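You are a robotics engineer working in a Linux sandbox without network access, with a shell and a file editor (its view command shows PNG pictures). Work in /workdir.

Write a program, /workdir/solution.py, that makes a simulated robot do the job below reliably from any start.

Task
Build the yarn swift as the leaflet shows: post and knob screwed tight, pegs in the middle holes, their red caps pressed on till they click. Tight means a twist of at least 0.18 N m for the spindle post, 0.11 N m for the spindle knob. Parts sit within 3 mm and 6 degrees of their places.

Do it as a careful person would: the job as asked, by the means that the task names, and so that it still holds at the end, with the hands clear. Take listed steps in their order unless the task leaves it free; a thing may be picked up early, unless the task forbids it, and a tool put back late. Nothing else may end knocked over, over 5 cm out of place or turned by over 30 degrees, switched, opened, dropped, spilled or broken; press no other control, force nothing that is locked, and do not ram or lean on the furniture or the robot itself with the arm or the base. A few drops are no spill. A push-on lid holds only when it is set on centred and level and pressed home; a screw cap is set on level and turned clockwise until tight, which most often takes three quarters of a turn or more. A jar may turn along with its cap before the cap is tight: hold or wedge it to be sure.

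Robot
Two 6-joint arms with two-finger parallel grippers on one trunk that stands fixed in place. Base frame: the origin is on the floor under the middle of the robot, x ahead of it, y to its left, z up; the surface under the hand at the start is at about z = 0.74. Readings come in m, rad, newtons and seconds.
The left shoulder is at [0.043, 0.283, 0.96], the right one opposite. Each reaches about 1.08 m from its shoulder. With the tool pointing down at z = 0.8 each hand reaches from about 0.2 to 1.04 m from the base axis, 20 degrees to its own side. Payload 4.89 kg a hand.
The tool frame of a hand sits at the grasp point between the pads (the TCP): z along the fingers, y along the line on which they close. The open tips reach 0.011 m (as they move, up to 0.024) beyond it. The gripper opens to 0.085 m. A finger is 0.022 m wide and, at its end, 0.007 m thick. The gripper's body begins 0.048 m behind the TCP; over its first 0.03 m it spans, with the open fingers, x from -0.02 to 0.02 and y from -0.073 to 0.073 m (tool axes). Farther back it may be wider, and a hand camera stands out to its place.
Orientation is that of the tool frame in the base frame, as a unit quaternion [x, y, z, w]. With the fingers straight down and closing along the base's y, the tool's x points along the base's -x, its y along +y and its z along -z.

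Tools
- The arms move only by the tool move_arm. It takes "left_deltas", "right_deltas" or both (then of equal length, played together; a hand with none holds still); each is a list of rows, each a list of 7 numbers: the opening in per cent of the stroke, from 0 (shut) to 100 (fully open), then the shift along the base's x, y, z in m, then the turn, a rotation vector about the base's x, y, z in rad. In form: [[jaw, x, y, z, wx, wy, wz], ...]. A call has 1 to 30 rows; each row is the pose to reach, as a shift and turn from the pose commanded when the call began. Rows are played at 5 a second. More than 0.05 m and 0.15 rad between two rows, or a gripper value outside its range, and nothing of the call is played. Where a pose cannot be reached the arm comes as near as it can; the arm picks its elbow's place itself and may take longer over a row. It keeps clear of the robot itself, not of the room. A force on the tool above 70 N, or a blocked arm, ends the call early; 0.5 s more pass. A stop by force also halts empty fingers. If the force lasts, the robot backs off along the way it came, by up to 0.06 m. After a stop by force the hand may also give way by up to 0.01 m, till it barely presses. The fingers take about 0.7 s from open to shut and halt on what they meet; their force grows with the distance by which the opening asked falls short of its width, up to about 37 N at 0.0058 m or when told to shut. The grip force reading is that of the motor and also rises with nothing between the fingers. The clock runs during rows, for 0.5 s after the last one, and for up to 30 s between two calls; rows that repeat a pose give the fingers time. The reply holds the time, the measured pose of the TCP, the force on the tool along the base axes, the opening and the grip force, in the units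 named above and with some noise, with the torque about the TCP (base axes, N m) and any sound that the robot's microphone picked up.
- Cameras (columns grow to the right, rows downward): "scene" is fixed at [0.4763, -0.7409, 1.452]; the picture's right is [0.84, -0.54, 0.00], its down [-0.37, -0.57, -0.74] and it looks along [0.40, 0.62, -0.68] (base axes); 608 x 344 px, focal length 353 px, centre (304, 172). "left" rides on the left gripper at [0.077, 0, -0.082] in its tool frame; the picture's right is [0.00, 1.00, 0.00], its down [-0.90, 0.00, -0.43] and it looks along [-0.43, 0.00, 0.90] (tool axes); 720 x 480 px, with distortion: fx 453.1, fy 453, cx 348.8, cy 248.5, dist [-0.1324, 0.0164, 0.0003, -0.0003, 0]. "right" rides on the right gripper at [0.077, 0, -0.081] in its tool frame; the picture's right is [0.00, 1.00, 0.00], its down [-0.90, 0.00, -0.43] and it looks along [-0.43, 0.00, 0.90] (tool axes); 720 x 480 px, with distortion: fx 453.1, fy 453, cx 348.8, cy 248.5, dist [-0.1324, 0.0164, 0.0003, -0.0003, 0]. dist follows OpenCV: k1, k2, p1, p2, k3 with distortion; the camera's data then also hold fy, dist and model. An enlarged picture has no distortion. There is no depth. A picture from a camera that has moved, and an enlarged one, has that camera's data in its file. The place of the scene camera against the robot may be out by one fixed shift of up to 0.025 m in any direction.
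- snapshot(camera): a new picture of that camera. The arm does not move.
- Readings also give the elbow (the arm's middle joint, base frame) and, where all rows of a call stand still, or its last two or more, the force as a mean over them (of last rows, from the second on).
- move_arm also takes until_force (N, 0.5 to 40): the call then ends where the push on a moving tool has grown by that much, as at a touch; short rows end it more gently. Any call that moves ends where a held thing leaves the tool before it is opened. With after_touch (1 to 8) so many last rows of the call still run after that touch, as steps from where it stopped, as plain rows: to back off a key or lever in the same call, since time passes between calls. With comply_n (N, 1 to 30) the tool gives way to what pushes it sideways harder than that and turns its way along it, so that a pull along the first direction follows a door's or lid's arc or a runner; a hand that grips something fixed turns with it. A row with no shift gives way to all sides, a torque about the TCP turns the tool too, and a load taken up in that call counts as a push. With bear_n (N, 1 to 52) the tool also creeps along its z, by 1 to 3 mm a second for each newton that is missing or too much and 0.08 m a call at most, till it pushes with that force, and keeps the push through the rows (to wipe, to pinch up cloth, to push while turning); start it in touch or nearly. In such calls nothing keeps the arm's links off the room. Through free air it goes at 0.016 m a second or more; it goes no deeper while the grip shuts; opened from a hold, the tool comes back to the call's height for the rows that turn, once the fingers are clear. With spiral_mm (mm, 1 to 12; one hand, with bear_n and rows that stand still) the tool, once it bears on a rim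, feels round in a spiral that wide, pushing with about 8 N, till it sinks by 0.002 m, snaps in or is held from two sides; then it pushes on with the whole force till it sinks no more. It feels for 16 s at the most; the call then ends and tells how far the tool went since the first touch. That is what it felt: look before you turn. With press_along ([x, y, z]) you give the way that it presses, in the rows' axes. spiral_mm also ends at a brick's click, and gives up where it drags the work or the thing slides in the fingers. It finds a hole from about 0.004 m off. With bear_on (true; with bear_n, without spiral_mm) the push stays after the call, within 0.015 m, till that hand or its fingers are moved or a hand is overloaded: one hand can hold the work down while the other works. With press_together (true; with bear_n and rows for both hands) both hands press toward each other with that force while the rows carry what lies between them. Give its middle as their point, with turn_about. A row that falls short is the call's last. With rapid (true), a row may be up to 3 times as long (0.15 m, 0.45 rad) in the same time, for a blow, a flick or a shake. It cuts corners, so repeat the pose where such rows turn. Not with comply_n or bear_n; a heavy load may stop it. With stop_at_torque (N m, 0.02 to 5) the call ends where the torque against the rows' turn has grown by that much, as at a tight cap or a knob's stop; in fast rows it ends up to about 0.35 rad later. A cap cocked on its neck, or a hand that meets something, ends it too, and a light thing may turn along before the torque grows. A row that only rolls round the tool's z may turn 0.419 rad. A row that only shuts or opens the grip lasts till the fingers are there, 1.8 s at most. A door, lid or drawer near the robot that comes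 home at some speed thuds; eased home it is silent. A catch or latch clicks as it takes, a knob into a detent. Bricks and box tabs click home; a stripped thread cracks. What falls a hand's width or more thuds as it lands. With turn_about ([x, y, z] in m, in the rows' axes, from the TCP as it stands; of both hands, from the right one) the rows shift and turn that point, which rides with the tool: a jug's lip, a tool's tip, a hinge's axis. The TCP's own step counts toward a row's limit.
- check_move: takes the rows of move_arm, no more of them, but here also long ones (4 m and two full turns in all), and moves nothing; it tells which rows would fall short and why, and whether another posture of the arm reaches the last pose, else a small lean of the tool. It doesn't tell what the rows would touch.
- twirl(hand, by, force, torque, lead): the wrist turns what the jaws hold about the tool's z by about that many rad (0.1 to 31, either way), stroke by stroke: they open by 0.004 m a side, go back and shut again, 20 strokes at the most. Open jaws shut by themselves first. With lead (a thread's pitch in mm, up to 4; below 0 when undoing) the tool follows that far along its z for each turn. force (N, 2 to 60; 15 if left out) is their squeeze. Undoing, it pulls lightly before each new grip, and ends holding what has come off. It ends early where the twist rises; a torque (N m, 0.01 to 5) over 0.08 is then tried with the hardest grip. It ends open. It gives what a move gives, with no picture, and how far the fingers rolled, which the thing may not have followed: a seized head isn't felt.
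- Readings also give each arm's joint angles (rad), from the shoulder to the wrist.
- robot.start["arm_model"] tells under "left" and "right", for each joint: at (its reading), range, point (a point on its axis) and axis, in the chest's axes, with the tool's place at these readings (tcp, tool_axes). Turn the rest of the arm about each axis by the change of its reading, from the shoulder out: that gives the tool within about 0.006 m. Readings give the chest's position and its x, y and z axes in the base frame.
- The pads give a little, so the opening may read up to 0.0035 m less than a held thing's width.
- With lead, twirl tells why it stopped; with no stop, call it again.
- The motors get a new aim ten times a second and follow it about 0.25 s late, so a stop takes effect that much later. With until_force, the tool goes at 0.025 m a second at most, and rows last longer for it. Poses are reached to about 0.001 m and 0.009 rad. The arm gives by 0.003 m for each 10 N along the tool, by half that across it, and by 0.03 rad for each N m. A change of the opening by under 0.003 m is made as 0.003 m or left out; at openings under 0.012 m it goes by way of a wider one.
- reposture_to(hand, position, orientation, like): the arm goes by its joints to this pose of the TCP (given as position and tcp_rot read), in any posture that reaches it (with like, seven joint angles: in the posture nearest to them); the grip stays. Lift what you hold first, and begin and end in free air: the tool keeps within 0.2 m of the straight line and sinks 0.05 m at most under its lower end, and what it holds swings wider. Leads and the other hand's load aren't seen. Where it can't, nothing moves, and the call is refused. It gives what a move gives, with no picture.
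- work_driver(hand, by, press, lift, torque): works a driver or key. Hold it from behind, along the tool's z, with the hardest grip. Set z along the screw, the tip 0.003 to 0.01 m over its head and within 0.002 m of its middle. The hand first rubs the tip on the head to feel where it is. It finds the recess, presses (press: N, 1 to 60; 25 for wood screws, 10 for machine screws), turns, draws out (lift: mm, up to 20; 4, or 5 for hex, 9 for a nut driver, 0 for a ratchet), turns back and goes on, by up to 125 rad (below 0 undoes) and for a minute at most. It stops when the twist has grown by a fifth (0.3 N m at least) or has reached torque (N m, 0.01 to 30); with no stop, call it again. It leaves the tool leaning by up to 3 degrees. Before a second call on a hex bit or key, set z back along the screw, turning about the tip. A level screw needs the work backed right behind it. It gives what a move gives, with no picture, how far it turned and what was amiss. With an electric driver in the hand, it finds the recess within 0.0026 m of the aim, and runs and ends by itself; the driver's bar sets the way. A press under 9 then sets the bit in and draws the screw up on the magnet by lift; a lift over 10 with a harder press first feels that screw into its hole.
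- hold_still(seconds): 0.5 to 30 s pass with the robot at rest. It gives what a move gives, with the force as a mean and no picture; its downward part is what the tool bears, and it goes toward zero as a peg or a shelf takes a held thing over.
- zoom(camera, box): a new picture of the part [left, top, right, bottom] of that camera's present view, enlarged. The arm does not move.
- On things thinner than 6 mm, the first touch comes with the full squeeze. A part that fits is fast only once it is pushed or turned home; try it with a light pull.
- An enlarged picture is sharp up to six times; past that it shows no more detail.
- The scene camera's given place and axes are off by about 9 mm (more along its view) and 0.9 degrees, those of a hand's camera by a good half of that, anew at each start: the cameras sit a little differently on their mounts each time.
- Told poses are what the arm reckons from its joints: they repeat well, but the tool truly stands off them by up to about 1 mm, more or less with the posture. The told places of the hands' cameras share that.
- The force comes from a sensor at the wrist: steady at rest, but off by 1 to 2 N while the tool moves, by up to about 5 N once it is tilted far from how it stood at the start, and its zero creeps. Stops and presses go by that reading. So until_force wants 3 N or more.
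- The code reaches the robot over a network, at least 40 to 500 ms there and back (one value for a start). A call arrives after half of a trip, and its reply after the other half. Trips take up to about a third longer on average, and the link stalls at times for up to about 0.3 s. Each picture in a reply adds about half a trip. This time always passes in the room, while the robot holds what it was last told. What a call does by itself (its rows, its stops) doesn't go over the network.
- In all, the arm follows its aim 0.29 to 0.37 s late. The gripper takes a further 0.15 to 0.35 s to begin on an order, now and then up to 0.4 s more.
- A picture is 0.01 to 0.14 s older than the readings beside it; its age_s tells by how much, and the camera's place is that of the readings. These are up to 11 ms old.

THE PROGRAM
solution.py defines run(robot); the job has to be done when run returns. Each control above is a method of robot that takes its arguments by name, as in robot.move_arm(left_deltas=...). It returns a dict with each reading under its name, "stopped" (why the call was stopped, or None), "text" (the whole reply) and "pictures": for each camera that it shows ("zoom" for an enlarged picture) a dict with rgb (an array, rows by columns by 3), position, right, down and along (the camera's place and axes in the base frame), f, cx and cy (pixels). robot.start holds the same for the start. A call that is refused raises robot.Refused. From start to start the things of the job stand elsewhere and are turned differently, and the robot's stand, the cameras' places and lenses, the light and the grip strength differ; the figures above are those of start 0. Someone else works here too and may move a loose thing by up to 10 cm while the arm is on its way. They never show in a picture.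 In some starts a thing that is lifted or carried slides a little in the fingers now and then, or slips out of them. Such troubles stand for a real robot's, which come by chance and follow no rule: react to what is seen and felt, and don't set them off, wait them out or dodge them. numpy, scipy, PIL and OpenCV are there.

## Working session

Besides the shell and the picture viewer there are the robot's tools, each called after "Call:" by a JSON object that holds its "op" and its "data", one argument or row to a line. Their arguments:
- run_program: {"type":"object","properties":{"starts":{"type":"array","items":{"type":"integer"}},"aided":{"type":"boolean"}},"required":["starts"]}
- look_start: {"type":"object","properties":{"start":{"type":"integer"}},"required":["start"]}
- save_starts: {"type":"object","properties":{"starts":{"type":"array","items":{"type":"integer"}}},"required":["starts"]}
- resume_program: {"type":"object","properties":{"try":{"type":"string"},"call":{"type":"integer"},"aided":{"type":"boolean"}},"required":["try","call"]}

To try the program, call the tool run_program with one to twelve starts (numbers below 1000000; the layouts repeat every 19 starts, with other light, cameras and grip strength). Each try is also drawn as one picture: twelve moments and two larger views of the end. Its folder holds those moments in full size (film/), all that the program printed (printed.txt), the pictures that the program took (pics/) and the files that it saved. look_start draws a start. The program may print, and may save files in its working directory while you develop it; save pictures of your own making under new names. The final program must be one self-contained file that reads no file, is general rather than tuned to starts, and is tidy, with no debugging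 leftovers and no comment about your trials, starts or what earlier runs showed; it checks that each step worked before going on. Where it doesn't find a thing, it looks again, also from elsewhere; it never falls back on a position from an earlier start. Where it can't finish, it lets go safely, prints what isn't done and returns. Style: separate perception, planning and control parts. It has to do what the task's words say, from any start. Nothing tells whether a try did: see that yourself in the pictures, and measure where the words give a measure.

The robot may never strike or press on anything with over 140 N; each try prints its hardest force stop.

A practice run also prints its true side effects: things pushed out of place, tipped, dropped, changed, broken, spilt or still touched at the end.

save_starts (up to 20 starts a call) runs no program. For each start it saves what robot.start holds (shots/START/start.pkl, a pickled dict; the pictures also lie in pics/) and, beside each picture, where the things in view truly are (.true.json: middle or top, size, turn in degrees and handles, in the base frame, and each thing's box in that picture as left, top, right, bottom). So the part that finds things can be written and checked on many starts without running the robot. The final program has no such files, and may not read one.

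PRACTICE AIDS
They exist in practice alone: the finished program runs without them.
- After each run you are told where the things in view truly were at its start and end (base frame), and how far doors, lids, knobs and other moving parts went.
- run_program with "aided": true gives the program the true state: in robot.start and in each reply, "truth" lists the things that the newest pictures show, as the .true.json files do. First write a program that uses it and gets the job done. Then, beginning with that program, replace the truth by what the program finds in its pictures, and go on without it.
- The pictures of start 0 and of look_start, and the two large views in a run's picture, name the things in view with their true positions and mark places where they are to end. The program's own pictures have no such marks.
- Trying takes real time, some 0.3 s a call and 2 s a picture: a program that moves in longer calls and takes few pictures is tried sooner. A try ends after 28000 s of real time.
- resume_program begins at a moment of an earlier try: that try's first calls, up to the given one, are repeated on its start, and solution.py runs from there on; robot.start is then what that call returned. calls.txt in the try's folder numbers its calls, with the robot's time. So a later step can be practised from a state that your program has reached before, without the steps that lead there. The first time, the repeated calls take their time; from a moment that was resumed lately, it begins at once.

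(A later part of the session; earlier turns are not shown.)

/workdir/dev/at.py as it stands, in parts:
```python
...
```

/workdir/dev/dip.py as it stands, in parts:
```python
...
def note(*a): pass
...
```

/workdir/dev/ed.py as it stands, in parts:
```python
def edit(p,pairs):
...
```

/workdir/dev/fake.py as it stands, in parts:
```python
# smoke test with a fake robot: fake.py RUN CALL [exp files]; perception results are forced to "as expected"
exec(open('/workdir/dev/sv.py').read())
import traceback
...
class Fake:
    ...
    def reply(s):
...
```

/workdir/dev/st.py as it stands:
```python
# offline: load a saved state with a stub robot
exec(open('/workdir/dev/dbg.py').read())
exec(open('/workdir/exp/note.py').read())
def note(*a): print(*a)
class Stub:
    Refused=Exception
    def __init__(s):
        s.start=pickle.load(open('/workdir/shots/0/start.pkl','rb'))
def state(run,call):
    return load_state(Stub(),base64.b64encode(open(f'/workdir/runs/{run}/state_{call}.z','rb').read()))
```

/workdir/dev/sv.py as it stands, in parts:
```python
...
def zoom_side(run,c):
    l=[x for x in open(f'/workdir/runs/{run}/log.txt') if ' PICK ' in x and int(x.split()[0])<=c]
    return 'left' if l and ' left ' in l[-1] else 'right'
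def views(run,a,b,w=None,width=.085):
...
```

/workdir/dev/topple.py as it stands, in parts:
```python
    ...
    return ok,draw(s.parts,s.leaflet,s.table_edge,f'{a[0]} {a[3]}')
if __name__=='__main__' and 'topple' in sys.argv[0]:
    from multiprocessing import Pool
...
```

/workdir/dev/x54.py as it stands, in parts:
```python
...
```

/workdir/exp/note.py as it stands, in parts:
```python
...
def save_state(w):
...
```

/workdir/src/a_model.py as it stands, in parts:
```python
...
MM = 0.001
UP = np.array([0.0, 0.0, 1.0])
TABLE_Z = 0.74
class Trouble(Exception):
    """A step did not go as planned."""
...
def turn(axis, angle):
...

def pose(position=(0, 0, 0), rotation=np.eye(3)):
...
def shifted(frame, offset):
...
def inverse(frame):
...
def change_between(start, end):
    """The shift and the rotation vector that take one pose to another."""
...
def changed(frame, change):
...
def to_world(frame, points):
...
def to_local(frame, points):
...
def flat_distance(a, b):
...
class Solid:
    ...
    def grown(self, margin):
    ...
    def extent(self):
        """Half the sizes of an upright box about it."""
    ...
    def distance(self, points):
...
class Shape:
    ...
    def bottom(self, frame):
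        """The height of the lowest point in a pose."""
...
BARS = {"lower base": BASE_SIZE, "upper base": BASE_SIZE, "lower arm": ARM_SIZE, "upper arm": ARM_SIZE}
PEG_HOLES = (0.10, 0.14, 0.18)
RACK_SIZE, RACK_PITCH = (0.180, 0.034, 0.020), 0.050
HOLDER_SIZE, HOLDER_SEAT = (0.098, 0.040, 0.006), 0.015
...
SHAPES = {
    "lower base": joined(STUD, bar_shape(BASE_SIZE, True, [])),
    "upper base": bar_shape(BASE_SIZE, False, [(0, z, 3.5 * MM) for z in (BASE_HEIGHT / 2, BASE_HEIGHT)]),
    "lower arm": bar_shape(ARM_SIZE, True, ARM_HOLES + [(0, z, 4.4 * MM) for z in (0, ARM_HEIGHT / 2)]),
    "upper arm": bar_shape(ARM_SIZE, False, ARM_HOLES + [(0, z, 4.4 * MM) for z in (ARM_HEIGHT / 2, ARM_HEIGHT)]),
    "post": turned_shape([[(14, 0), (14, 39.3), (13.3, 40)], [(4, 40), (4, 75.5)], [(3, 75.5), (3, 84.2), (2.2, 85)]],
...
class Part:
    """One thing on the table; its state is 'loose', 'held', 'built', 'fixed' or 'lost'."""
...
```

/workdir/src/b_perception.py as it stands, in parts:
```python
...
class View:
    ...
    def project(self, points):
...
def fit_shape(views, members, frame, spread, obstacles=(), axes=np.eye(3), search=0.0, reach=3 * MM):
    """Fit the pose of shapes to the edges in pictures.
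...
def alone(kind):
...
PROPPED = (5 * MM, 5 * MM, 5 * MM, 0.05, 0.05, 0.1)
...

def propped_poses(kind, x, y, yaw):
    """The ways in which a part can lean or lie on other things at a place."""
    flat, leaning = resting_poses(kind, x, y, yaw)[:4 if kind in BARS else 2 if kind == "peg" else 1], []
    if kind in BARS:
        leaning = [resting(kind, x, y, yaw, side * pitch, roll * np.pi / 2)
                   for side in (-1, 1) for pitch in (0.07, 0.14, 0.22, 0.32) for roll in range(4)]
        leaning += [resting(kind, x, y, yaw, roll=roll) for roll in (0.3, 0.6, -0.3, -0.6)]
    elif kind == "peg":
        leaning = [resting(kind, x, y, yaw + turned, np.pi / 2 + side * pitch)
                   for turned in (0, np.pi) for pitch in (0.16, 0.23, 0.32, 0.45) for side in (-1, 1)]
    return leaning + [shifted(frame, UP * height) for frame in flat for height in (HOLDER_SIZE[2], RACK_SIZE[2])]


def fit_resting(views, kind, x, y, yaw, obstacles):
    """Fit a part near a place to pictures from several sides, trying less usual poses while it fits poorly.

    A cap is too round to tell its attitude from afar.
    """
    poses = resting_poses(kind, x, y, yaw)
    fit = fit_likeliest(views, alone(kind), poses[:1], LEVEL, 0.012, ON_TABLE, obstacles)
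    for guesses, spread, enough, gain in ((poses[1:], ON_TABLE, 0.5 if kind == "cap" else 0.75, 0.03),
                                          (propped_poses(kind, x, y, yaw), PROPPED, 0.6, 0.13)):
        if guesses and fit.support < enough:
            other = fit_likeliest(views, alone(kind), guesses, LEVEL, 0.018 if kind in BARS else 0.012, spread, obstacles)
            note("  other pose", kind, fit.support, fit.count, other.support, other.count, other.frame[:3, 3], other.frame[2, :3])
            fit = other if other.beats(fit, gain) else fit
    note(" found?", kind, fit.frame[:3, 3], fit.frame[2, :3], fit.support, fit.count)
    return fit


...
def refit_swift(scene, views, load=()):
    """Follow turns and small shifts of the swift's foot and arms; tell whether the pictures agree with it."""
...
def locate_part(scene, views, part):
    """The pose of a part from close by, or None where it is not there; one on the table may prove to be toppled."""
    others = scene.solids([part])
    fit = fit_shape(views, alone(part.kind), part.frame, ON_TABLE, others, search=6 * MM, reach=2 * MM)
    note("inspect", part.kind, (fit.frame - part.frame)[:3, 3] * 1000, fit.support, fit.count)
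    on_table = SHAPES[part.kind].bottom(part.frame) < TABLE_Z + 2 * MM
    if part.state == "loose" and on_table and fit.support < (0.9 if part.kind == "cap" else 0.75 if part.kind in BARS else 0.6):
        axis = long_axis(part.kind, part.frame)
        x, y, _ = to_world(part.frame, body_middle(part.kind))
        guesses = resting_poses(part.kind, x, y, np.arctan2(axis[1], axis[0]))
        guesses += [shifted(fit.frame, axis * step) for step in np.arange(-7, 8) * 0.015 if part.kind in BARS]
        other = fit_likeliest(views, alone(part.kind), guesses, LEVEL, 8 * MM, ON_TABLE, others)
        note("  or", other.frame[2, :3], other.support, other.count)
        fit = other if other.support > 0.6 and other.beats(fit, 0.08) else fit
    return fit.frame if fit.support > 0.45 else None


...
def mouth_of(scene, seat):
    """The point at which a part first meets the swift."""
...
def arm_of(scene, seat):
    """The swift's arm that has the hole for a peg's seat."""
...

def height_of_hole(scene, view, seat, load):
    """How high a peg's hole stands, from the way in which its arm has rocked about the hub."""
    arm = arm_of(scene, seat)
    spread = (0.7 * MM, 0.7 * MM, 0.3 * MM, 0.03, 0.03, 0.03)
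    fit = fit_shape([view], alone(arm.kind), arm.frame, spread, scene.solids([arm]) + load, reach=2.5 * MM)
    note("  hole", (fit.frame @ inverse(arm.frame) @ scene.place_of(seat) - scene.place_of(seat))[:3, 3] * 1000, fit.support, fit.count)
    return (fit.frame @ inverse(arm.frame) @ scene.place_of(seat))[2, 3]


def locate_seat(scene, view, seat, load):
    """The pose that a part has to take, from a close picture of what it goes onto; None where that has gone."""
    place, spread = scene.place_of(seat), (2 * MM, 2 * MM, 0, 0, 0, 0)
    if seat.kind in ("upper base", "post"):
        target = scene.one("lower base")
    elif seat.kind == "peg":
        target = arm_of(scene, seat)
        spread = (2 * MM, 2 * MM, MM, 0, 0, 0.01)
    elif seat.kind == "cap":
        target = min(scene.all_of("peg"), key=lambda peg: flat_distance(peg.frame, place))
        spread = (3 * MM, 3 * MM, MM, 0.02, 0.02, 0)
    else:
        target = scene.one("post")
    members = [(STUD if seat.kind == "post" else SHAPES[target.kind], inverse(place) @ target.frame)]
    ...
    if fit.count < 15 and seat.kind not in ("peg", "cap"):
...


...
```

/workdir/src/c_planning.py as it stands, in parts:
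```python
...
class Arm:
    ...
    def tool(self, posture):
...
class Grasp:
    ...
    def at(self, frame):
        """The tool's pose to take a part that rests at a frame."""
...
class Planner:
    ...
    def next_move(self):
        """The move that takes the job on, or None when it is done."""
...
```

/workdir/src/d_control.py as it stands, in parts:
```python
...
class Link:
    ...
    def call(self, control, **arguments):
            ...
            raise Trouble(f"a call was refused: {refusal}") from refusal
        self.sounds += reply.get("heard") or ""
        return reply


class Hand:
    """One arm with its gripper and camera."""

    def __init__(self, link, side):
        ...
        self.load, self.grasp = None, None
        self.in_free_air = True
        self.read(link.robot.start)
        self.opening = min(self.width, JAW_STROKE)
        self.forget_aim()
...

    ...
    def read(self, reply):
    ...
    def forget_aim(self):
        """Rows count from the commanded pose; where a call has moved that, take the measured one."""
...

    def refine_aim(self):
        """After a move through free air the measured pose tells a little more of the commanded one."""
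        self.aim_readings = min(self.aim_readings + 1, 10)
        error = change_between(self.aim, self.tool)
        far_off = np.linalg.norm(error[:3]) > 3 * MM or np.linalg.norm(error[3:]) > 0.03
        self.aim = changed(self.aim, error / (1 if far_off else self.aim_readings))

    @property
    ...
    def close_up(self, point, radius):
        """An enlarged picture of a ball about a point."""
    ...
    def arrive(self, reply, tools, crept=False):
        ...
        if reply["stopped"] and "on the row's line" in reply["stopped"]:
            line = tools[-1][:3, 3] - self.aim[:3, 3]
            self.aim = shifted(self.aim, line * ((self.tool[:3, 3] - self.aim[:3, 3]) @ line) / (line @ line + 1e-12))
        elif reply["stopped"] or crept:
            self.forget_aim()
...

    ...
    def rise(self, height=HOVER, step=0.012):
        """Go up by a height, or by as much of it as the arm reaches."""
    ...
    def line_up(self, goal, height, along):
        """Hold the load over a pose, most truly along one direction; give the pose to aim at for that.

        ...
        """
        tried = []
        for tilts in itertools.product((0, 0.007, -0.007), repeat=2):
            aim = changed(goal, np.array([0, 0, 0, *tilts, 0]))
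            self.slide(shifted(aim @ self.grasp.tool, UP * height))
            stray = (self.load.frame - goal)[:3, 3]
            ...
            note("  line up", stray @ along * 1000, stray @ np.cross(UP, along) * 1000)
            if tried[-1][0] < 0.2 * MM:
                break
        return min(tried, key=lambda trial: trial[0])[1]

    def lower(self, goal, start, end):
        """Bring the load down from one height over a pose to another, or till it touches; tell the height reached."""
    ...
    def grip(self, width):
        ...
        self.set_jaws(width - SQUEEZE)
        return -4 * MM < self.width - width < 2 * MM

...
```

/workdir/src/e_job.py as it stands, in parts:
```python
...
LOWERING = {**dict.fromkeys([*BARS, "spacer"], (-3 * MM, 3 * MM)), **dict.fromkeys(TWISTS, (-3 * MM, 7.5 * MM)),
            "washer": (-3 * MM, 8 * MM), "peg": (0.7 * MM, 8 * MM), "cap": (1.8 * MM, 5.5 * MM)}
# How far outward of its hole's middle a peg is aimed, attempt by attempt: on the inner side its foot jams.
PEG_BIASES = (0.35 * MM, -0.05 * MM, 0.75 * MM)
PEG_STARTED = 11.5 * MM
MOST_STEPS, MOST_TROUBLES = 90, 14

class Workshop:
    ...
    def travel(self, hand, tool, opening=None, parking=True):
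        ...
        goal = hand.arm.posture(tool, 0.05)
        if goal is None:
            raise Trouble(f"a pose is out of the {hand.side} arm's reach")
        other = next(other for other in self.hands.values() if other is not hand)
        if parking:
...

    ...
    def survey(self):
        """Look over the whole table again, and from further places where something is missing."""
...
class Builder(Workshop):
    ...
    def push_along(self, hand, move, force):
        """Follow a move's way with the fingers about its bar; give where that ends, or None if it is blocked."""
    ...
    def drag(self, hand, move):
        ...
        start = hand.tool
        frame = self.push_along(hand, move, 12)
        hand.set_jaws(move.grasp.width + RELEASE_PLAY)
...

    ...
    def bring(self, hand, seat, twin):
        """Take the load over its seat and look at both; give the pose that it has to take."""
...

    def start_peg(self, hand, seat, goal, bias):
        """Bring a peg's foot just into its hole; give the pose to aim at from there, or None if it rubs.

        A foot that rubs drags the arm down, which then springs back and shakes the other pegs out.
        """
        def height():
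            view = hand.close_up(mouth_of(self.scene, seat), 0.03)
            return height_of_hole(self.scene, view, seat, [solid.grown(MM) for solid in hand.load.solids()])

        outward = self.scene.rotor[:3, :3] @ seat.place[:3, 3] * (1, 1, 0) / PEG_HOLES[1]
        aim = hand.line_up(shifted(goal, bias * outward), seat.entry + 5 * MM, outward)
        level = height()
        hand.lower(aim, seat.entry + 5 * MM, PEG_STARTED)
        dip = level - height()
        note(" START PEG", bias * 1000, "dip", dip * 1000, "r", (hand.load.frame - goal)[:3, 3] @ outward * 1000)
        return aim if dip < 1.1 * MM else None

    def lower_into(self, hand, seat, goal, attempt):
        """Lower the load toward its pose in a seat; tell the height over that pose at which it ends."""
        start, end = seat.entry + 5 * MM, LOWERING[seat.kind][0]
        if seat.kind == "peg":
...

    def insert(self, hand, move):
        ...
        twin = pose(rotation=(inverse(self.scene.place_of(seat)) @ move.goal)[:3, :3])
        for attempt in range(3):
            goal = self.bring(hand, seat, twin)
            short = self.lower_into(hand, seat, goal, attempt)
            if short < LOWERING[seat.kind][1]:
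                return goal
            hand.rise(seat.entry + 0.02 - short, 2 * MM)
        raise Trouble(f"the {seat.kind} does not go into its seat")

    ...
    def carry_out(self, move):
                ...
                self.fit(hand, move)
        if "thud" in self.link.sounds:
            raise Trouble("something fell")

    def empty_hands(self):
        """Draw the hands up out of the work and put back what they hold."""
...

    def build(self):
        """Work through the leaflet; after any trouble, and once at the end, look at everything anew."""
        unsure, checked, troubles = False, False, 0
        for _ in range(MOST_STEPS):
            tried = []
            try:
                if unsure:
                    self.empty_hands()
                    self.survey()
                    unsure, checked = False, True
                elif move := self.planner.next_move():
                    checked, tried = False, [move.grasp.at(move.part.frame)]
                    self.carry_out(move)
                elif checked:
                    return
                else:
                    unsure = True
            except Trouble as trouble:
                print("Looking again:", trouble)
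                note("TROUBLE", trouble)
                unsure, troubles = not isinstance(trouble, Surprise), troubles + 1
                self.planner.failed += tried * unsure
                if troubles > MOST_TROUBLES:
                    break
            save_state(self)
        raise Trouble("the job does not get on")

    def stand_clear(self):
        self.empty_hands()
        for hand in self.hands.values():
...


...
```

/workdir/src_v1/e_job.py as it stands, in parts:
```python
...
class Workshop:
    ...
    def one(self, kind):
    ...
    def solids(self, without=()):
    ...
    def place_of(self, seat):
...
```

View /tmp/a.png

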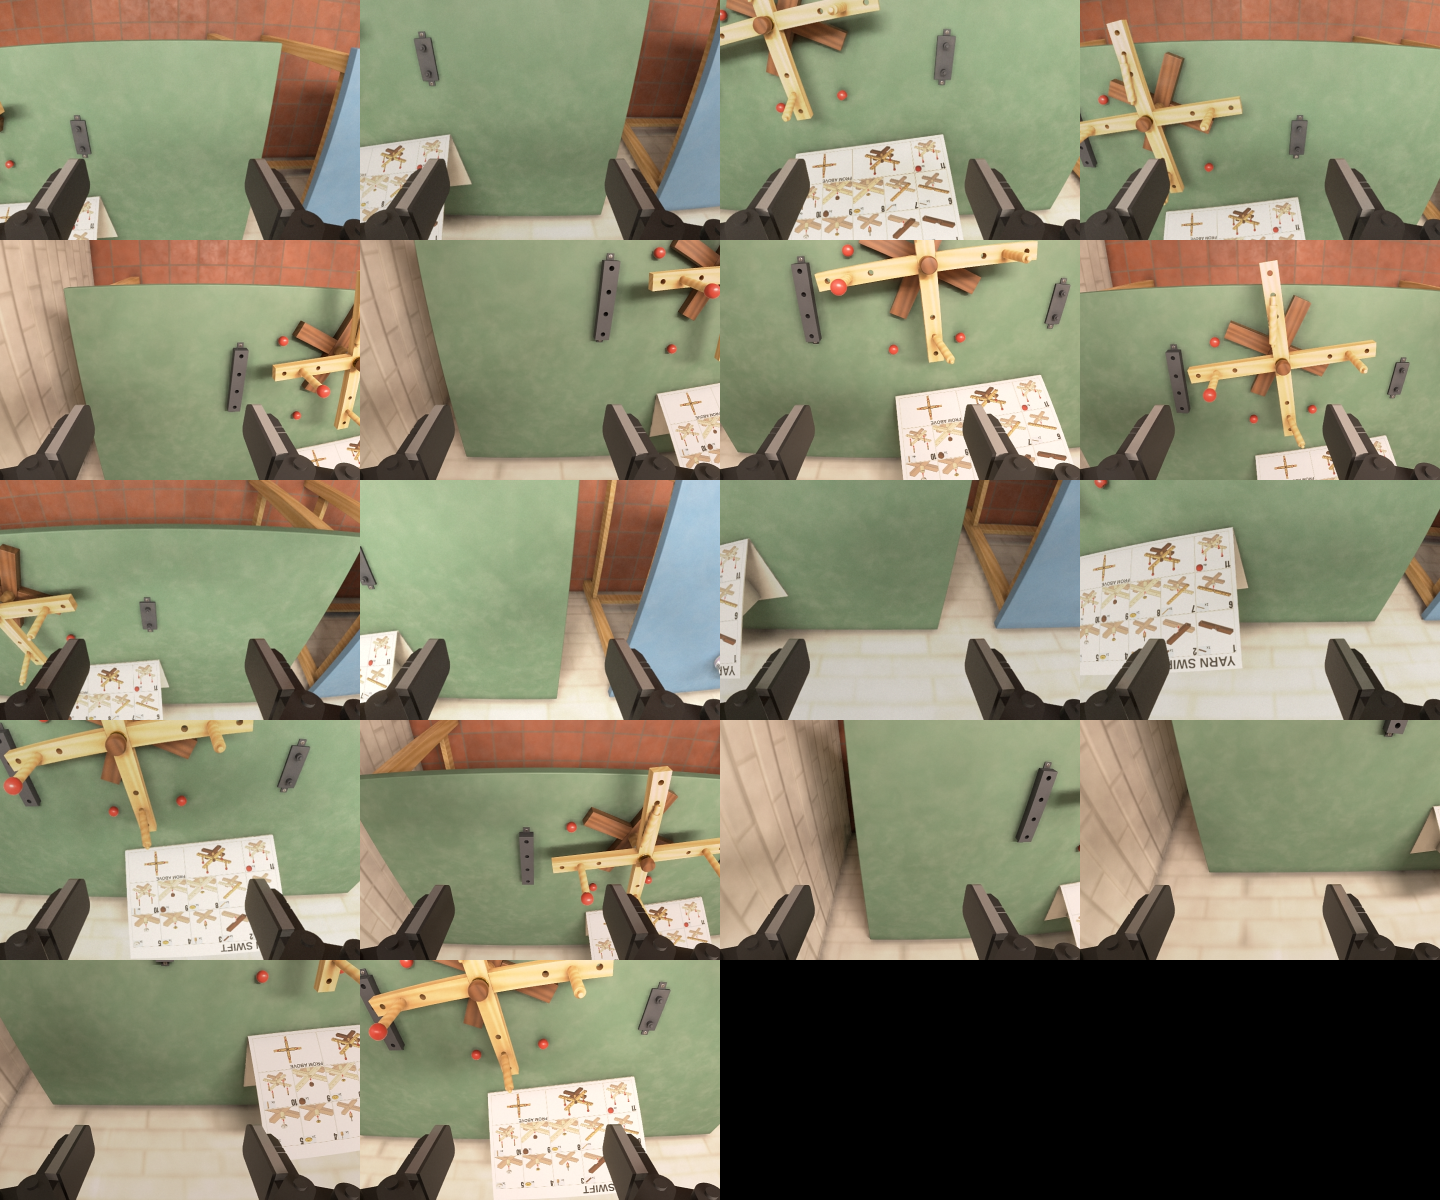

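```bash
cd /workdir; cp -r src src_v9; cat > /tmp/e1.py <<'E'
exec(open('/workdir/dev/ed.py').read())
edit('src/d_control.py',[
('''    def refine_aim(self):
        """After a move through free air the measured pose tells a little more of the commanded one."""
        self.aim_readings = min(self.aim_readings + 1, 10)
        error = change_between(self.aim, self.tool)
        far_off = np.linalg.norm(error[:3]) > 3 * MM or np.linalg.norm(error[3:]) > 0.03
        self.aim = changed(self.aim, error / (1 if far_off else self.aim_readings))
''','''    def check_aim(self, allowed):
        error = change_between(self.aim, self.tool)
        if np.linalg.norm(error[:3]) > allowed or np.linalg.norm(error[3:]) > 10 * allowed:
            self.forget_aim()

    def refine_aim(self):
        """After a move through free air the measured pose tells a little more of the commanded one."""
        self.check_aim(3 * MM)
        self.aim_readings = min(self.aim_readings + 1, 10)
        self.aim = changed(self.aim, change_between(self.aim, self.tool) / self.aim_readings)
'''),
('''            line = tools[-1][:3, 3] - self.aim[:3, 3]
            self.aim = shifted(self.aim, line * ((self.tool[:3, 3] - self.aim[:3, 3]) @ line) / (line @ line + 1e-12))
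''','''            line, gone = change_between(self.aim, tools[-1]), (self.tool - self.aim)[:3, 3]
            self.aim = changed(self.aim, line * (gone @ line[:3]) / (line[:3] @ line[:3] + 1e-12))
            self.check_aim(5 * MM)
'''),
('''        self.in_free_air = True
        step, angle = (0.02''','''        self.in_free_air = True
        self.check_aim(5 * MM)
        step, angle = (0.02'''),
('''        tried = []
        for tilts in itertools.product((0, 0.007, -0.007), repeat=2):
            aim = changed(goal, np.array([0, 0, 0, *tilts, 0]))
''','''        tried, offset = [], np.zeros(2)
        for tilts in itertools.product((0, 0.007, -0.007), repeat=2):
            aim = changed(goal, np.array([*offset, 0, *tilts, 0]))
'''),
('''            if tried[-1][0] < 0.2 * MM:
                break
''','''            if tried[-1][0] < 0.2 * MM:
                break
            offset = offset - stray[:2] / (len(tried) + 1)
'''),
('return -4 * MM < self.width - width < 2 * MM','return -2.8 * MM < self.width - width < 2 * MM'),
('''        self.sounds += reply.get("heard") or ""
        return reply
''','''        self.sounds += reply.get("heard") or ""
        return reply

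    def check_quiet(self):
        if "thud" in self.sounds:
            raise Trouble("something fell")
'''),
])
edit('src/b_perception.py',[
('''def propped_poses(kind, x, y, yaw):
''','''def ledges(x, y, reach, obstacles):
    """The heights over the table of the low things within reach of a place."""
    tops = [(solid, solid.frame[2, 3] + solid.extent()[2]) for solid in obstacles]
    return {round(top - TABLE_Z, 3) for solid, top in tops
            if top < TABLE_Z + 0.025 and solid.distance(np.array([x, y, top])) < reach}


def propped_poses(kind, x, y, yaw, obstacles):
'''),
('''    return leaning + [shifted(frame, UP * height) for frame in flat for height in (HOLDER_SIZE[2], RACK_SIZE[2])]
''','''    heights = ledges(x, y, BARS[kind][0] / 2 if kind in BARS else 0.03 if kind == "peg" else 6 * MM, obstacles)
    return leaning + [shifted(frame, UP * height) for frame in flat for height in heights]
'''),
('(propped_poses(kind, x, y, yaw), PROPPED','(propped_poses(kind, x, y, yaw, obstacles), PROPPED'),
('''    on_table = SHAPES[part.kind].bottom(part.frame) < TABLE_Z + 2 * MM
    if part.state == "loose" and on_table and fit.support''','''    if part.state == "loose" and fit.support'''),
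('''"""The pose of a part from close by, or None where it is not there; one on the table may prove to be toppled."""''',
 '''"""The pose of a part from close by, or None where it is not there; a loose one may prove to be toppled."""'''),
(('def height_of_hole(','def locate_seat('),'''def steady_arm(scene, view, seat, goal, load):
    """The pose of the arm that has a peg's hole, or None where that hole has moved away from under a goal."""
    arm, offset = arm_of(scene, seat), (goal - scene.place_of(seat))[:3, 3]
    fit = fit_shape([view], alone(arm.kind), shifted(arm.frame, offset), (0.7 * MM, 0.7 * MM, 0.3 * MM, 0.003, 0.01, 0.02),
                    scene.solids([arm]) + load, arm.frame[:3, :3], reach=1.5 * MM)
    hole = fit.frame @ inverse(arm.frame) @ scene.place_of(seat)
    note("  hole", (hole - goal)[:3, 3] * 1000, fit.support, fit.count)
    return fit.frame if fit.support > 0.7 and flat_distance(hole, goal) < 1.2 * MM else None


def dip_of_hole(scene, view, seat, frame, load):
    """How far a peg's hole has sunk since its arm had a pose; the arm can only rock about the hub."""
    arm = arm_of(scene, seat)
    hole = to_local(arm.frame, scene.place_of(seat)[:3, 3])
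    guesses = [frame @ pose(rotation=turn((0, 1, 0), np.sign(hole[0]) * pitch)) for pitch in (0, 0.015, 0.03)]
    fit = max((fit_shape([view], alone(arm.kind), guess, (0.1 * MM, 0.1 * MM, 0.1 * MM, 0.002, 0.02, 0.01),
                         scene.solids([arm]) + load, frame[:3, :3], reach=1.5 * MM) for guess in guesses),
              key=lambda fit: fit.support)
    note("  hole", (to_world(fit.frame, hole) - to_world(frame, hole)) * 1000, fit.support, fit.count)
    return to_world(frame, hole)[2] - to_world(fit.frame, hole)[2]


'''),
])
edit('src/e_job.py',[
(('    def start_peg(','    def lower_into('),'''    def start_peg(self, hand, seat, goal, bias):
        """Bring a peg's foot just into its hole; give the pose to aim at from there, or None if that fails.

        A foot that rubs drags the arm down, which then springs back and shakes the other pegs out.
        """
        def look(measure, frame):
            view = hand.close_up(mouth_of(self.scene, seat), 0.03)
            return measure(self.scene, view, seat, frame, [solid.grown(MM) for solid in hand.load.solids()])

        outward = self.scene.rotor[:3, :3] @ seat.place[:3, 3] * (1, 1, 0) / PEG_HOLES[1]
        aim = hand.line_up(shifted(goal, bias * outward), seat.entry + 5 * MM, outward)
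        arm_frame = look(steady_arm, goal)
        if arm_frame is None:
            return None
        hand.lower(aim, seat.entry + 5 * MM, PEG_STARTED)
        dip = look(dip_of_hole, arm_frame)
        note(" START PEG", bias * 1000, "dip", dip * 1000, "r", (hand.load.frame - goal)[:3, 3] @ outward * 1000)
        return aim if dip < 1.1 * MM else None

'''),
('''        if goal is None:
            return start
''','''        if goal is None:
            return start
'''),
('''        for attempt in range(3):
            goal = self.bring(hand, seat, twin)
            short = self.lower_into(hand, seat, goal, attempt)
            if short < LOWERING[seat.kind][1]:
                return goal
            hand.rise(seat.entry + 0.02 - short, 2 * MM)
''','''        for attempt in range(len(PEG_BIASES) if seat.kind == "peg" else 3):
            goal = self.bring(hand, seat, twin)
            short = self.lower_into(hand, seat, goal, attempt)
            if short < LOWERING[seat.kind][1]:
                return goal
            hand.rise(seat.entry + 0.02 - short, MM)
            self.link.check_quiet()
'''),
('PEG_BIASES = (0.35 * MM, -0.05 * MM, 0.75 * MM)','PEG_BIASES = (0.35 * MM, 0.6 * MM, 0.1 * MM, 0.35 * MM, 0.8 * MM)'),
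('''        if "thud" in self.link.sounds:
            raise Trouble("something fell")
''','''        self.link.check_quiet()
'''),
('frame = self.push_along(hand, move, 12)','frame = self.push_along(hand, move, 18)'),
])
E
python3 /tmp/e1.py; python3 dev/x54.py 054 2>&1 | tail -40
```

```text
430: [b+0.35 n1 r+0.28 z-0.6 d-0.0 s1.00]
458: T:the peg left the right hand
490: [b+0.35 n2 r+0.38 z+1.1 d-0.3 s1.00]
553: [b+0.35 n1 r+0.32 z+0.6 d-0.9 s1.00]
== 054_start3
408: [b+0.75 n6 r+0.54 z+0.8 d+0.2 s1.00] [b-0.05 n3 r+0.13 z+0.7 d+2.9 s0.99] [b+1.20 n1 r+1.07 z+0.9 d+2.8 s1.00] [b-0.50 n1 r+0.19 z+0.8 d+3.0 s1.00] [b+0.35 n2 r+0.50 z+0.8 d+0.1 s1.00] z+0.9 z+1.3
476: [b+0.75 n3 r+0.83 z+0.3 d+0.2 s1.00] [b-0.05 n6 r+0.59 z+0.0 d+1.9 s1.00] [b+1.20 n6 r+1.12 z+0.2 d+0.3 s1.00] [b-0.50 n1 r-0.39 z+0.1 d+3.2 s1.00] [b+0.35 n1 r+0.46 z+0.3 d-0.1 s1.00] z+0.4 z+0.4
546: [b+0.75 n4 r+0.37 z-0.7 d+0.2 s0.99] [b-0.05 n1 r-0.29 z+0.1 d+0.9 s0.17] [b+1.20 n4 r+0.73 z-0.8 d-0.2 s0.99] [b-0.50 n6 r-0.50 z-0.8 d+2.5 s0.99] [b+0.35 n6 r+0.29 z-0.8 d-0.1 s0.99] z-0.8 z-0.9
622: [b+0.75 n4 r+0.48 z+3.6 d+0.5 s0.90] [b-0.05 n1 r+0.09 z+3.5 d-0.1 s0.91] [b+1.20 n3 r+0.44 z+3.6 d+0.2 s0.83] [b-0.50 n2 r+0.03 z+3.7 d+2.9 s0.93] [b+0.35 n2 r+0.52 z+3.3 d+0.0 s0.88] z+3.4 z+3.6
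== 054_start4
405: [b+0.75 n1 r+0.86 z+0.6 d+0.3 s1.00] [b-0.05 n1 r+0.09 z+0.7 d+2.3 s1.00] [b+1.20 n5 r+0.95 z+0.5 d+0.1 s1.00] [b-0.50 n1 r-0.35 z+0.7 d+3.7 s1.00] [b+0.35 n1 r+0.29 z+0.7 d+0.2 s1.00] z+0.7 z+0.8
467: [b+0.75 n2 r+0.47 z-0.6 d-0.3 s1.00] [b-0.05 n3 r-0.03 z-0.4 d+0.1 s1.00] [b+1.20 n5 r+1.47 z-0.6 d+2.0 s1.00] [b-0.50 n1 r-0.86 z-0.6 d+2.3 s1.00] [b+0.35 n3 r+0.47 z-0.6 d-0.1 s1.00] z-0.8 z-0.5
534: [b+0.75 n1 r+0.46 z+1.3 d+0.1 s1.00] [b-0.05 n2 r+0.10 z+0.4 d+3.4 s1.00] [b+1.20 n9 r+0.99 z+1.1 d+0.0 s0.99] [b-0.50 n3 r+0.05 z+0.9 d+3.6 s1.00] [b+0.35 n1 r+0.40 z+1.1 d+2.4 s1.00] [b-0.05 n3 r+0.01 z+1.4 d-0.0 s1.00] z+1.2 z+1.3
618: [b+0.75 n2 r+0.60 z+0.7 d+0.1 s1.00] [b-0.05 n3 r-0.05 z+0.5 d-0.1 s1.00] [b+1.20 n2 r+1.22 z+0.2 d+1.7 s1.00] [b-0.50 n1 r-0.70 z+0.6 d-0.4 s1.00] [b+0.35 n1 r+0.28 z+0.7 d-0.3 s1.00] z+0.5 z+1.1
== 054_start5
392: [b+0.75 n1 r+0.51 z+1.2 d+1.8 s1.00] [b-0.05 n1 r-0.31 z+1.1 d-0.0 s1.00] [b+1.20 n3 r+0.71 z+1.1 d+2.1 s1.00] [b-0.50 n9 r-0.27 z+1.3 d+2.1 s1.00] [b+0.35 n1 r+0.06 z+1.1 d+0.2 s1.00] z+1.1 z+1.1
462: [b+0.75 n7 r+0.61 z+1.7 d+0.1 s1.00] [b-0.05 n6 r-0.35 z+1.5 d-0.6 s1.00] [b+1.20 n9 r+0.51 z+1.8 d-0.2 s1.00] [b-0.50 n4 r-0.79 z+1.9 d+2.5 s1.00] [b+0.35 n2 r-0.38 z+1.8 d-0.3 s1.00] z+2.1 z+2.2
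543: [b+0.75 n3 r+0.41 z+0.2 d+2.2 s0.99] [b-0.05 n4 r+0.07 z+0.4 d+0.2 s1.00] [b+1.20 n1 r+1.01 z+0.2 d+3.0 s1.00] [b-0.50 n2 r-0.49 z+0.1 d+2.5 s1.00] [b+0.35 n9 r+0.62 z+0.4 d+2.6 s1.00] [b-0.05 n3 r+0.28 z+0.1 d-0.0 s1.00] z+0.2 z+0.3
630: [b+0.75 n9 r+0.83 z+0.8 d-0.4 s1.00] [b-0.05 n4 r-0.11 z+1.0 d-0.7 s1.00] [b+1.20 n2 r+0.98 z+1.0 d-0.3 s1.00] [b-0.50 n1 r-0.12 z+1.4 d-0.5 s1.00] [b+0.35 n7 r+0.17 z+0.9 d-0.9 s1.00] z+1.8 z+1.9
== 054_start6
432: [b+0.75 n9 r+0.64 z+0.7 d+0.6 s1.00] [b-0.05 n9 r-0.57 z+0.4 d+3.1 s1.00] [b+1.20 n6 r+0.48 z+0.4 d-0.1 s1.00] [b-0.50 n7 r-0.57 z+0.5 d+3.5 s1.00] [b+0.35 n3 r+0.39 z+0.6 d+0.1 s1.00] z+0.2 z+0.7
521: [b+0.75 n1 r+0.43 z+0.7 d-0.0 s1.00] [b-0.05 n2 r-0.09 z+0.7 d-0.6 s1.00] [b+1.20 n9 r+0.83 z+0.7 d+2.0 s0.98] [b-0.50 n3 r-0.09 z+0.7 d-0.5 s1.00] [b+0.35 n1 r+0.14 z+0.8 d-0.4 s1.00] z+7.5 z+1.0
590: [b+0.75 n3 r+0.44 z+0.3 d-0.0 s1.00] [b-0.05 n4 r-0.10 z+0.1 d-0.4 s1.00] [b+1.20 n1 r+1.13 z+0.5 d+2.9 s1.00] [b-0.50 n6 r-0.58 z+0.3 d-0.3 s1.00] [b+0.35 n6 r+0.17 z+0.3 d-0.0 s1.00] z+0.4 z+0.7
664: [b+0.75 n3 r+0.10 z-0.6 d-0.1 s0.99] [b-0.05 n1 r-0.00 z-0.7 d-0.2 s0.99] [b+1.20 n1 r+0.95 z-0.7 d+2.3 s0.99] [b-0.50 n4 r-0.64 z-0.7 d-0.0 s0.99] [b+0.35 n3 r+0.41 z-0.6 d+0.1 s0.99] z-0.5 z-0.4
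== 054_start7
494: [b+0.35 n2 r+0.21 z+0.2 d-0.0 s1.00]
525: T:the peg left the right hand
557: [b+0.35 n6 r+0.51 z+0.6 d+0.0 s1.00]
590: [b+0.35 n2 r+0.06 z-0.6 d+0.1 s1.00]
620: [b+0.35 n1 r+0.45 z+0.2 d-0.1 s1.00] T:the cap left the right hand
== 054_start8
462: [b+0.35 n2 r+0.07 z+0.2 d+0.1 s1.00]
493: [b+0.35 n1 r+0.09 z+0.8 d+0.2 s1.00]
521: [b+0.35 n3 r-0.10 z-0.5 d+0.2 s1.00]
552: [b+0.35 n1 r+0.29 z+0.7 d+0.1 s1.00]
== 054_start9
444: [b+0.75 n1 r+0.44 z+0.0 d-0.0 s1.00] [b-0.05 n6 r-0.07 z-0.1 d+2.5 s1.00] [b+1.20 n1 r+0.95 z-0.2 d+2.5 s1.00] [b-0.50 n9 r-0.70 z-0.0 d+3.9 s1.00] [b+0.35 n5 r+0.17 z-0.3 d-0.4 s1.00] z-0.2 z+0.1
521: [b+0.75 n3 r+0.65 z+0.7 d-0.1 s1.00] [b-0.05 n2 r+0.08 z+0.8 d-0.1 s1.00] [b+1.20 n9 r+1.08 z+0.8 d-0.2 s1.00] [b-0.50 n1 r-0.66 z+0.5 d+3.4 s1.00] [b+0.35 n1 r+0.75 z+0.7 d-0.3 s1.00] z+1.1 z+1.0
591: [b+0.75 n2 r+0.76 z-1.5 d-0.5 s1.00] [b-0.05 n1 r+0.13 z+8.3 d+9.2 s1.00] [b+1.20 n6 r+0.68 z-1.1 d+2.7 s0.98] [b-0.50 n2 r-0.11 z-1.0 d+2.8 s1.00] [b+0.35 n3 r+0.06 z-1.1 d-0.0 s1.00] z-1.0 z-0.8
658: [b+0.75 n1 r+0.42 z+0.1 d+0.3 s1.00] [b-0.05 n4 r+0.24 z+0.1 d+0.3 s1.00] [b+1.20 n1 r+1.24 z+0.1 d+2.8 s1.00] [b-0.50 n2 r-0.18 z-0.0 d+0.3 s1.00] [b+0.35 n3 r+0.41 z-5.7 d-4.4 s0.14] z-3.3 z-6.0 T:the peg is not seen in its seat T:there is no way to take the peg T:there is no way to take the peg T:there is no way to take the peg T:there is no way to take the peg T:there is no way to take the peg T:there is no way to take the peg
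```

```bash
cd /workdir; grep -n "TROUBLE\|dragged" runs/054_start11/log.txt | head; grep -h "dragged" runs/04[789]*/log.txt runs/054*/log.txt | cut -c1-170 | grep -v None | head -20;  grep -h "dragged" runs/04[789]*/log.txt runs/054*/log.txt | wc -l
```

```text
106:233 TROUBLE the spacer left the left hand
151:282  dragged None [ 0.5 -0.8  0.4]
197:340  dragged None [-1.   1.2 -0.6]
219:370  dragged stopped in row 5 (left hand): the force on the tool changed by as much as was asked; the commanded pose now lies on the row's line, as far along as the tool got [-0.6  0.1  2.9]
220:371 TROUBLE the lower arm met something
222:372 TROUBLE a call was refused: row 1 steps farther than a row can; nothing moved
224:372 TROUBLE a call was refused: row 1 steps farther than a row can; nothing moved
226:372 TROUBLE a call was refused: row 1 steps farther than a row can; nothing moved
228:372 TROUBLE a call was refused: row 1 steps farther than a row can; nothing moved
230:372 TROUBLE a call was refused: row 1 steps farther than a row can; nothing moved
370  dragged stopped in row 5 (left hand): the force on the tool changed by as much as was asked; the commanded pose now lies on the row's line, as far along as the tool 
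55
```

```bash
cd /workdir; cat > dev/dip.py <<'E'
exec(open('/workdir/dev/sv.py').read())
LOG=[]
def note(*a): LOG.append(a)
def pairs(run):
    L=[l.replace('[',' ').replace(']',' ').split() for l in open(f'/workdir/runs/{run}/log.txt')]; out=[]; holes=[]
    for w in L:
        if len(w)<2 or not w[0].isdigit(): continue
        if w[1]=='STATE': st=int(w[0])
        if w[1]=='swift' and w[2]=='True': snap=int(w[0])
        if w[1:3]==['seat','peg']: seatc=int(w[0])
        if w[1]=='hole': holes.append(int(w[0]))
        if w[1]=='START': out.append((st,snap,seatc,holes[-2],holes[-1],float(w[3]),float(w[5]),float(w[7])))
    return out
def job(run):
    res=[]; last=None
    for st,snap,seatc,a,b,bias,dip,r in pairs(run):
        va,vb=views(run,a,a)[0],views(run,b,b)[0]
        if last!=(st,snap):
            w=state(run,st); refit_swift(w.scene,views(run,snap,snap,w,.015)); last=(st,snap); sc=w.scene
            seat=min(sc.steps[-2],key=lambda s:np.linalg.norm(va.project(sc.place_of(s)[:3,3])-va.size/2))
            goal=locate_seat(sc,views(run,seatc,seatc,w)[0],seat,[])
        load=lambda h:[s.grown(MM) for s in Part('peg',shifted(goal,UP*h)).solids()]
        f=steady_arm(sc,va,seat,goal,load(.021)); n1=LOG[-1]
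        d=np.nan if f is None else dip_of_hole(sc,vb,seat,f,load(.0115))*1000
        res.append((run,a,bias,r,dip,d,*n1[1],n1[2],LOG[-1][2]))
    return res
if __name__=='__main__':
    from multiprocessing import Pool
    with Pool(2) as P: R=sum(P.map(job,sys.argv[1:],1),[])
    pickle.dump(R,open('/tmp/dips.pkl','wb'))
    A=np.array([r[2:] for r in R])
    print('refused',[(r[0],r[1],np.round(r[6:10],2)) for r in R if np.isnan(r[5])])
    print('dips',np.round(np.sort(A[~np.isnan(A[:,3]),3]),1))
    print('hole shift',np.round(np.sort(np.hypot(A[:,4],A[:,5]))[-12:],2),'support',np.round(np.sort(A[:,7])[:8],2),np.round(np.sort(A[:,8])[:8],2))
    for lo in np.arange(-.9,1.5,.2):
        m=(A[:,1]>=lo)&(A[:,1]<lo+.2)&~np.isnan(A[:,3]); print('r %.1f..%.1f'%(lo,lo+.2),m.sum(),(A[m,3]>1.1).sum())
E
time python3 dev/dip.py $(ls runs | grep ^054_)
```

```text
refused [('054_start12', 582, array([-0.98, -2.41, -0.02,  0.31])), ('054_start12', 588, array([-0.66, -1.49, -0.49,  0.17])), ('054_start12', 595, array([-0.72, -2.23,  0.21,  0.2 ])), ('054_start12', 601, array([-0.55, -1.6 , -0.31,  0.17])), ('054_start12', 916, array([-0.85,  0.89, -0.66,  0.66])), ('054_start3', 574, array([-0.04, -1.01,  0.87,  0.17])), ('054_start4', 559, array([-1.38,  0.09, -0.78,  1.  ])), ('054_start9', 615, array([1.18, 0.37, 0.36, 0.61])), ('054_start9', 706, array([-0.14,  1.9 ,  1.46,  0.25]))]
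dips [-0.9 -0.7 -0.6 -0.6 -0.5 -0.5 -0.4 -0.4 -0.4 -0.4 -0.4 -0.4 -0.3 -0.3 -0.3 -0.3 -0.3 -0.3 -0.3 -0.3 -0.2 -0.2 -0.2 -0.2 -0.2 -0.2 -0.2 -0.1 -0.1 -0.1 -0.1 -0.1 -0.1 -0.1 -0.1 -0.1 -0.1 -0.  -0.
 -0.  -0.  -0.  -0.   0.   0.   0.   0.   0.   0.   0.   0.   0.   0.   0.1  0.1  0.1  0.1  0.1  0.1  0.1  0.1  0.1  0.1  0.1  0.1  0.1  0.1  0.1  0.1  0.1  0.1  0.1  0.1  0.1  0.2  0.2  0.2  0.2
  0.2  0.2  0.2  0.2  0.2  0.2  0.2  0.2  0.3  0.3  0.3  0.3  0.4  0.4  0.4  0.4  0.4  0.6  0.9  1.4  1.7  1.8  1.8  1.9  1.9  2.   2.2  2.2  2.2  2.2  2.3  2.3  2.3  2.4  2.5  2.5  2.5  2.5  2.5
  2.5  2.6  2.7  2.7  2.7  2.8  2.8  2.9  2.9  2.9  3.   3.   3.   3.   3.2  3.2  3.3  3.3  3.3  3.4  3.5  3.6]
hole shift [0.95 1.01 1.06 1.07 1.23 1.24 1.39 1.63 1.69 1.91 2.34 2.6 ] support [0.17 0.17 0.17 0.2  0.25 0.31 0.61 0.66] [0.17 0.17 0.17 0.2  0.25 0.31 0.45 0.61]
r -0.9..-0.7 3 2
r -0.7..-0.5 6 4
r -0.5..-0.3 9 6
r -0.3..-0.1 9 3
r -0.1..0.1 22 4
r 0.1..0.3 25 3
r 0.3..0.5 24 2
r 0.5..0.7 14 4
r 0.7..0.9 9 3
r 0.9..1.1 12 6
r 1.1..1.3 4 3
r 1.3..1.5 2 2
real	0m37.855s
user	1m7.663s
sys	0m1.901s
```

```bash
cd /workdir; cat > /tmp/e2.py <<'E'
exec(open('/workdir/dev/ed.py').read())
edit('src/b_perception.py',[('flat_distance(hole, goal) < 1.2 * MM','flat_distance(hole, goal) < 1.5 * MM')])
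edit('src/e_job.py',[
('PEG_BIASES = (0.35 * MM, 0.6 * MM, 0.1 * MM, 0.35 * MM, 0.8 * MM)','PEG_BIASES = (0.35 * MM, 0.05 * MM, 0.6 * MM, 0.2 * MM, 0.45 * MM)'),
('hand.rise(seat.entry + 0.02 - short, MM)','hand.rise(seat.entry + 0.02 - short, 2 * MM)'),
('MOST_STEPS, MOST_TROUBLES = 90, 14','MOST_STEPS, MOST_TROUBLES, MOST_DEAD_ENDS = 90, 14, 3'),
(('    def build(self):','    def stand_clear('),'''    def build(self):
        """Work through the leaflet; after any trouble, and once at the end, look at everything anew."""
        unsure, checked, troubles, dead_ends = False, False, 0, 0
        for _ in range(MOST_STEPS):
            tried = []
            try:
                if unsure:
                    self.empty_hands()
                    self.survey()
                    unsure, checked = False, True
                elif move := self.planner.next_move():
                    checked, dead_ends, tried = False, 0, [move.grasp.at(move.part.frame)]
                    self.carry_out(move)
                elif checked:
                    return
                else:
                    unsure = True
            except Trouble as trouble:
                note("TROUBLE", trouble)
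                troubles, dead_ends = troubles + 1, dead_ends + (not tried)
                if troubles > MOST_TROUBLES or dead_ends > MOST_DEAD_ENDS:
                    raise
                print("Looking again:", trouble)
                unsure = not isinstance(trouble, Surprise)
                self.planner.failed += tried * unsure
            save_state(self)
        raise Trouble("the job does not get on")

'''),
])
E
python3 /tmp/e2.py; cat > final.sh <<'E'
#!/bin/bash
# final.sh [out]: the clean program, without the logging lines
cd /workdir; out=${1:-solution.py}
cat src/[a-e]_*.py | grep -v '^ *note(' | grep -v '^ *save_state(self)$' > $out
python3 -c "import ast;ast.parse(open('$out').read())"; grep -n 'note(\|save_state' $out; wc -l $out
E
chmod +x final.sh; ./final.sh /tmp/final.py; awk 'length>120{print FILENAME":"FNR": "length}' /tmp/final.py | wc -l; for f in src/*.py; do grep -n '.\{121,\}' $f | grep -v ' note(' | sed "s|^|$f:|"; done; cat dev/ed.py
```

```text
2849 /tmp/final.py
25
src/a_model.py:177:    solids = [box((-end, -side, 0), (end, side, height)), box((-end - 0.016, -8 * MM, 0), (end + 0.016, 8 * MM, 4 * MM))]
src/a_model.py:333:        frames = self.holder_seats if kind == "washer" else rack_seats(rack) if kind == "peg" and rack is not None else []
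src/b_perception.py:372:    """The ways in which a part can rest on the table at a place, the usual one first; yaw is where a long one points."""
src/b_perception.py:417:            other = fit_likeliest(views, alone(kind), guesses, LEVEL, 0.018 if kind in BARS else 0.012, spread, obstacles)
src/b_perception.py:432:            frames.append(fit_shape(views, alone(kinds[0]), upright(x, y, yaw=yaw), ON_TABLE, obstacles, reach=8 * MM).frame)
src/b_perception.py:448:    return fit_shape(views, members, upright(x, y, yaw=yaw), (0.02, 0.01, 0, 0, 0, 0.1), obstacles, search=0.025, reach=5 * MM).frame
src/b_perception.py:676:    fit = fit_shape([view], alone(arm.kind), shifted(arm.frame, offset), (0.7 * MM, 0.7 * MM, 0.3 * MM, 0.003, 0.01, 0.02),
src/c_planning.py:147:        return stops is not None and all(self.gap(arm, posture, hand) > 6 * MM and load_gap(arm.tool(posture)) > max(least, -3 * MM)
src/c_planning.py:349:        return upright_grasps(part.kind, WIDE_TILTS, middle + (FAR_OFFSETS if part.ground() > TABLE_Z + 3 * MM else BAR_OFFSETS), LEANS)
src/c_planning.py:366:        tool = pinch(point + 7 * MM * aside * heading(direction + np.pi / 2), direction + yaw, tilt, 0.0, point[2] - 8 * MM)
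src/c_planning.py:375:    return upright_grasps(part.kind, (0.0, 0.3, -0.3, 0.6, -0.6), tuple(end * np.array([0.5, 0.75, 1, -0.5, -0.75, -1])),
src/c_planning.py:420:    """A pose beside the one over a seat, from which the camera sees the seat's mouth past the fingers and their load."""
src/c_planning.py:424:    asides = [(0, y, 0) for y in (0.06, -0.06, 0.09, -0.09, 0.04, -0.04)] if kind in BARS else [(-0.03, 0, 0), (-0.015, 0, 0)]
src/c_planning.py:427:    return max(free, key=lambda look: share_in_sight(look, marks, [solid.placed(look) for solid in held], 2 * MM), default=over)
src/c_planning.py:555:        """How hard it is for the hands to reach a swift at a pose; its foot may pass the table's edge by an overhang."""
src/c_planning.py:646:            move = self.to_spot(part, righting, holes if part.kind == "peg" else self.free_spots(part, standing, righting))
src/c_planning.py:661:        shifts = itertools.product((0.04, 0.07, 0.11, 0.16, 0.22), (0, 0.25, -0.25, 0.5, -0.5), np.arange(12) * np.pi / 6)
src/c_planning.py:662:        for length, yaw, direction in sorted(shifts, key=lambda shift: shift[0] + 0.15 * abs(shift[1])) if options else []:
src/c_planning.py:686:            cost, arm, grasp = next((option for option in options if free_way(option[1], room, option[2], way)), [None] * 3)
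src/c_planning.py:699:                   for second in upright_grasps(part.kind, (0.6, -0.6), BAR_OFFSETS)[::-1] if second.opening > second.width + 0.012]
src/c_planning.py:700:        for cost, frame, second in sorted((option for option in options if option[0] < np.inf), key=lambda option: option[0]):
src/c_planning.py:703:            if clearance(bar, room.solids) < 0.02 or path_cost(giver, room, [giving, drawn_back(giving)], grasp.opening) > 0:
src/c_planning.py:707:                    and clearance(bar, link_solids(giver, giver.posture(giving)) + link_solids(taker, taker.posture(taking))) > 0.015):
src/c_planning.py:780:        options = picks(self.arms, self.room([seat.part]), seat.part, grasps_to_tow(seat.part), lifted=False, in_sight=0)
src/c_planning.py:929:    return [frame @ changed(np.eye(4), tip * share) @ grasp.tool for frame, share in zip(way, np.linspace(1, 0, len(way)))]
def edit(p,pairs):
    p='/workdir/'+p; s=open(p).read()
    for a,b in pairs:
        if isinstance(a,tuple):
            assert s.count(a[0])==1,(p,a[0],s.count(a[0]))
            i=s.index(a[0]); j=s.index(a[1],i+1) if a[1] else len(s); s=s[:i]+b+s[j:]
        else:
            assert s.count(a)==1,(p,a,s.count(a)); s=s.replace(a,b)
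    open(p,'w').write(s)
```

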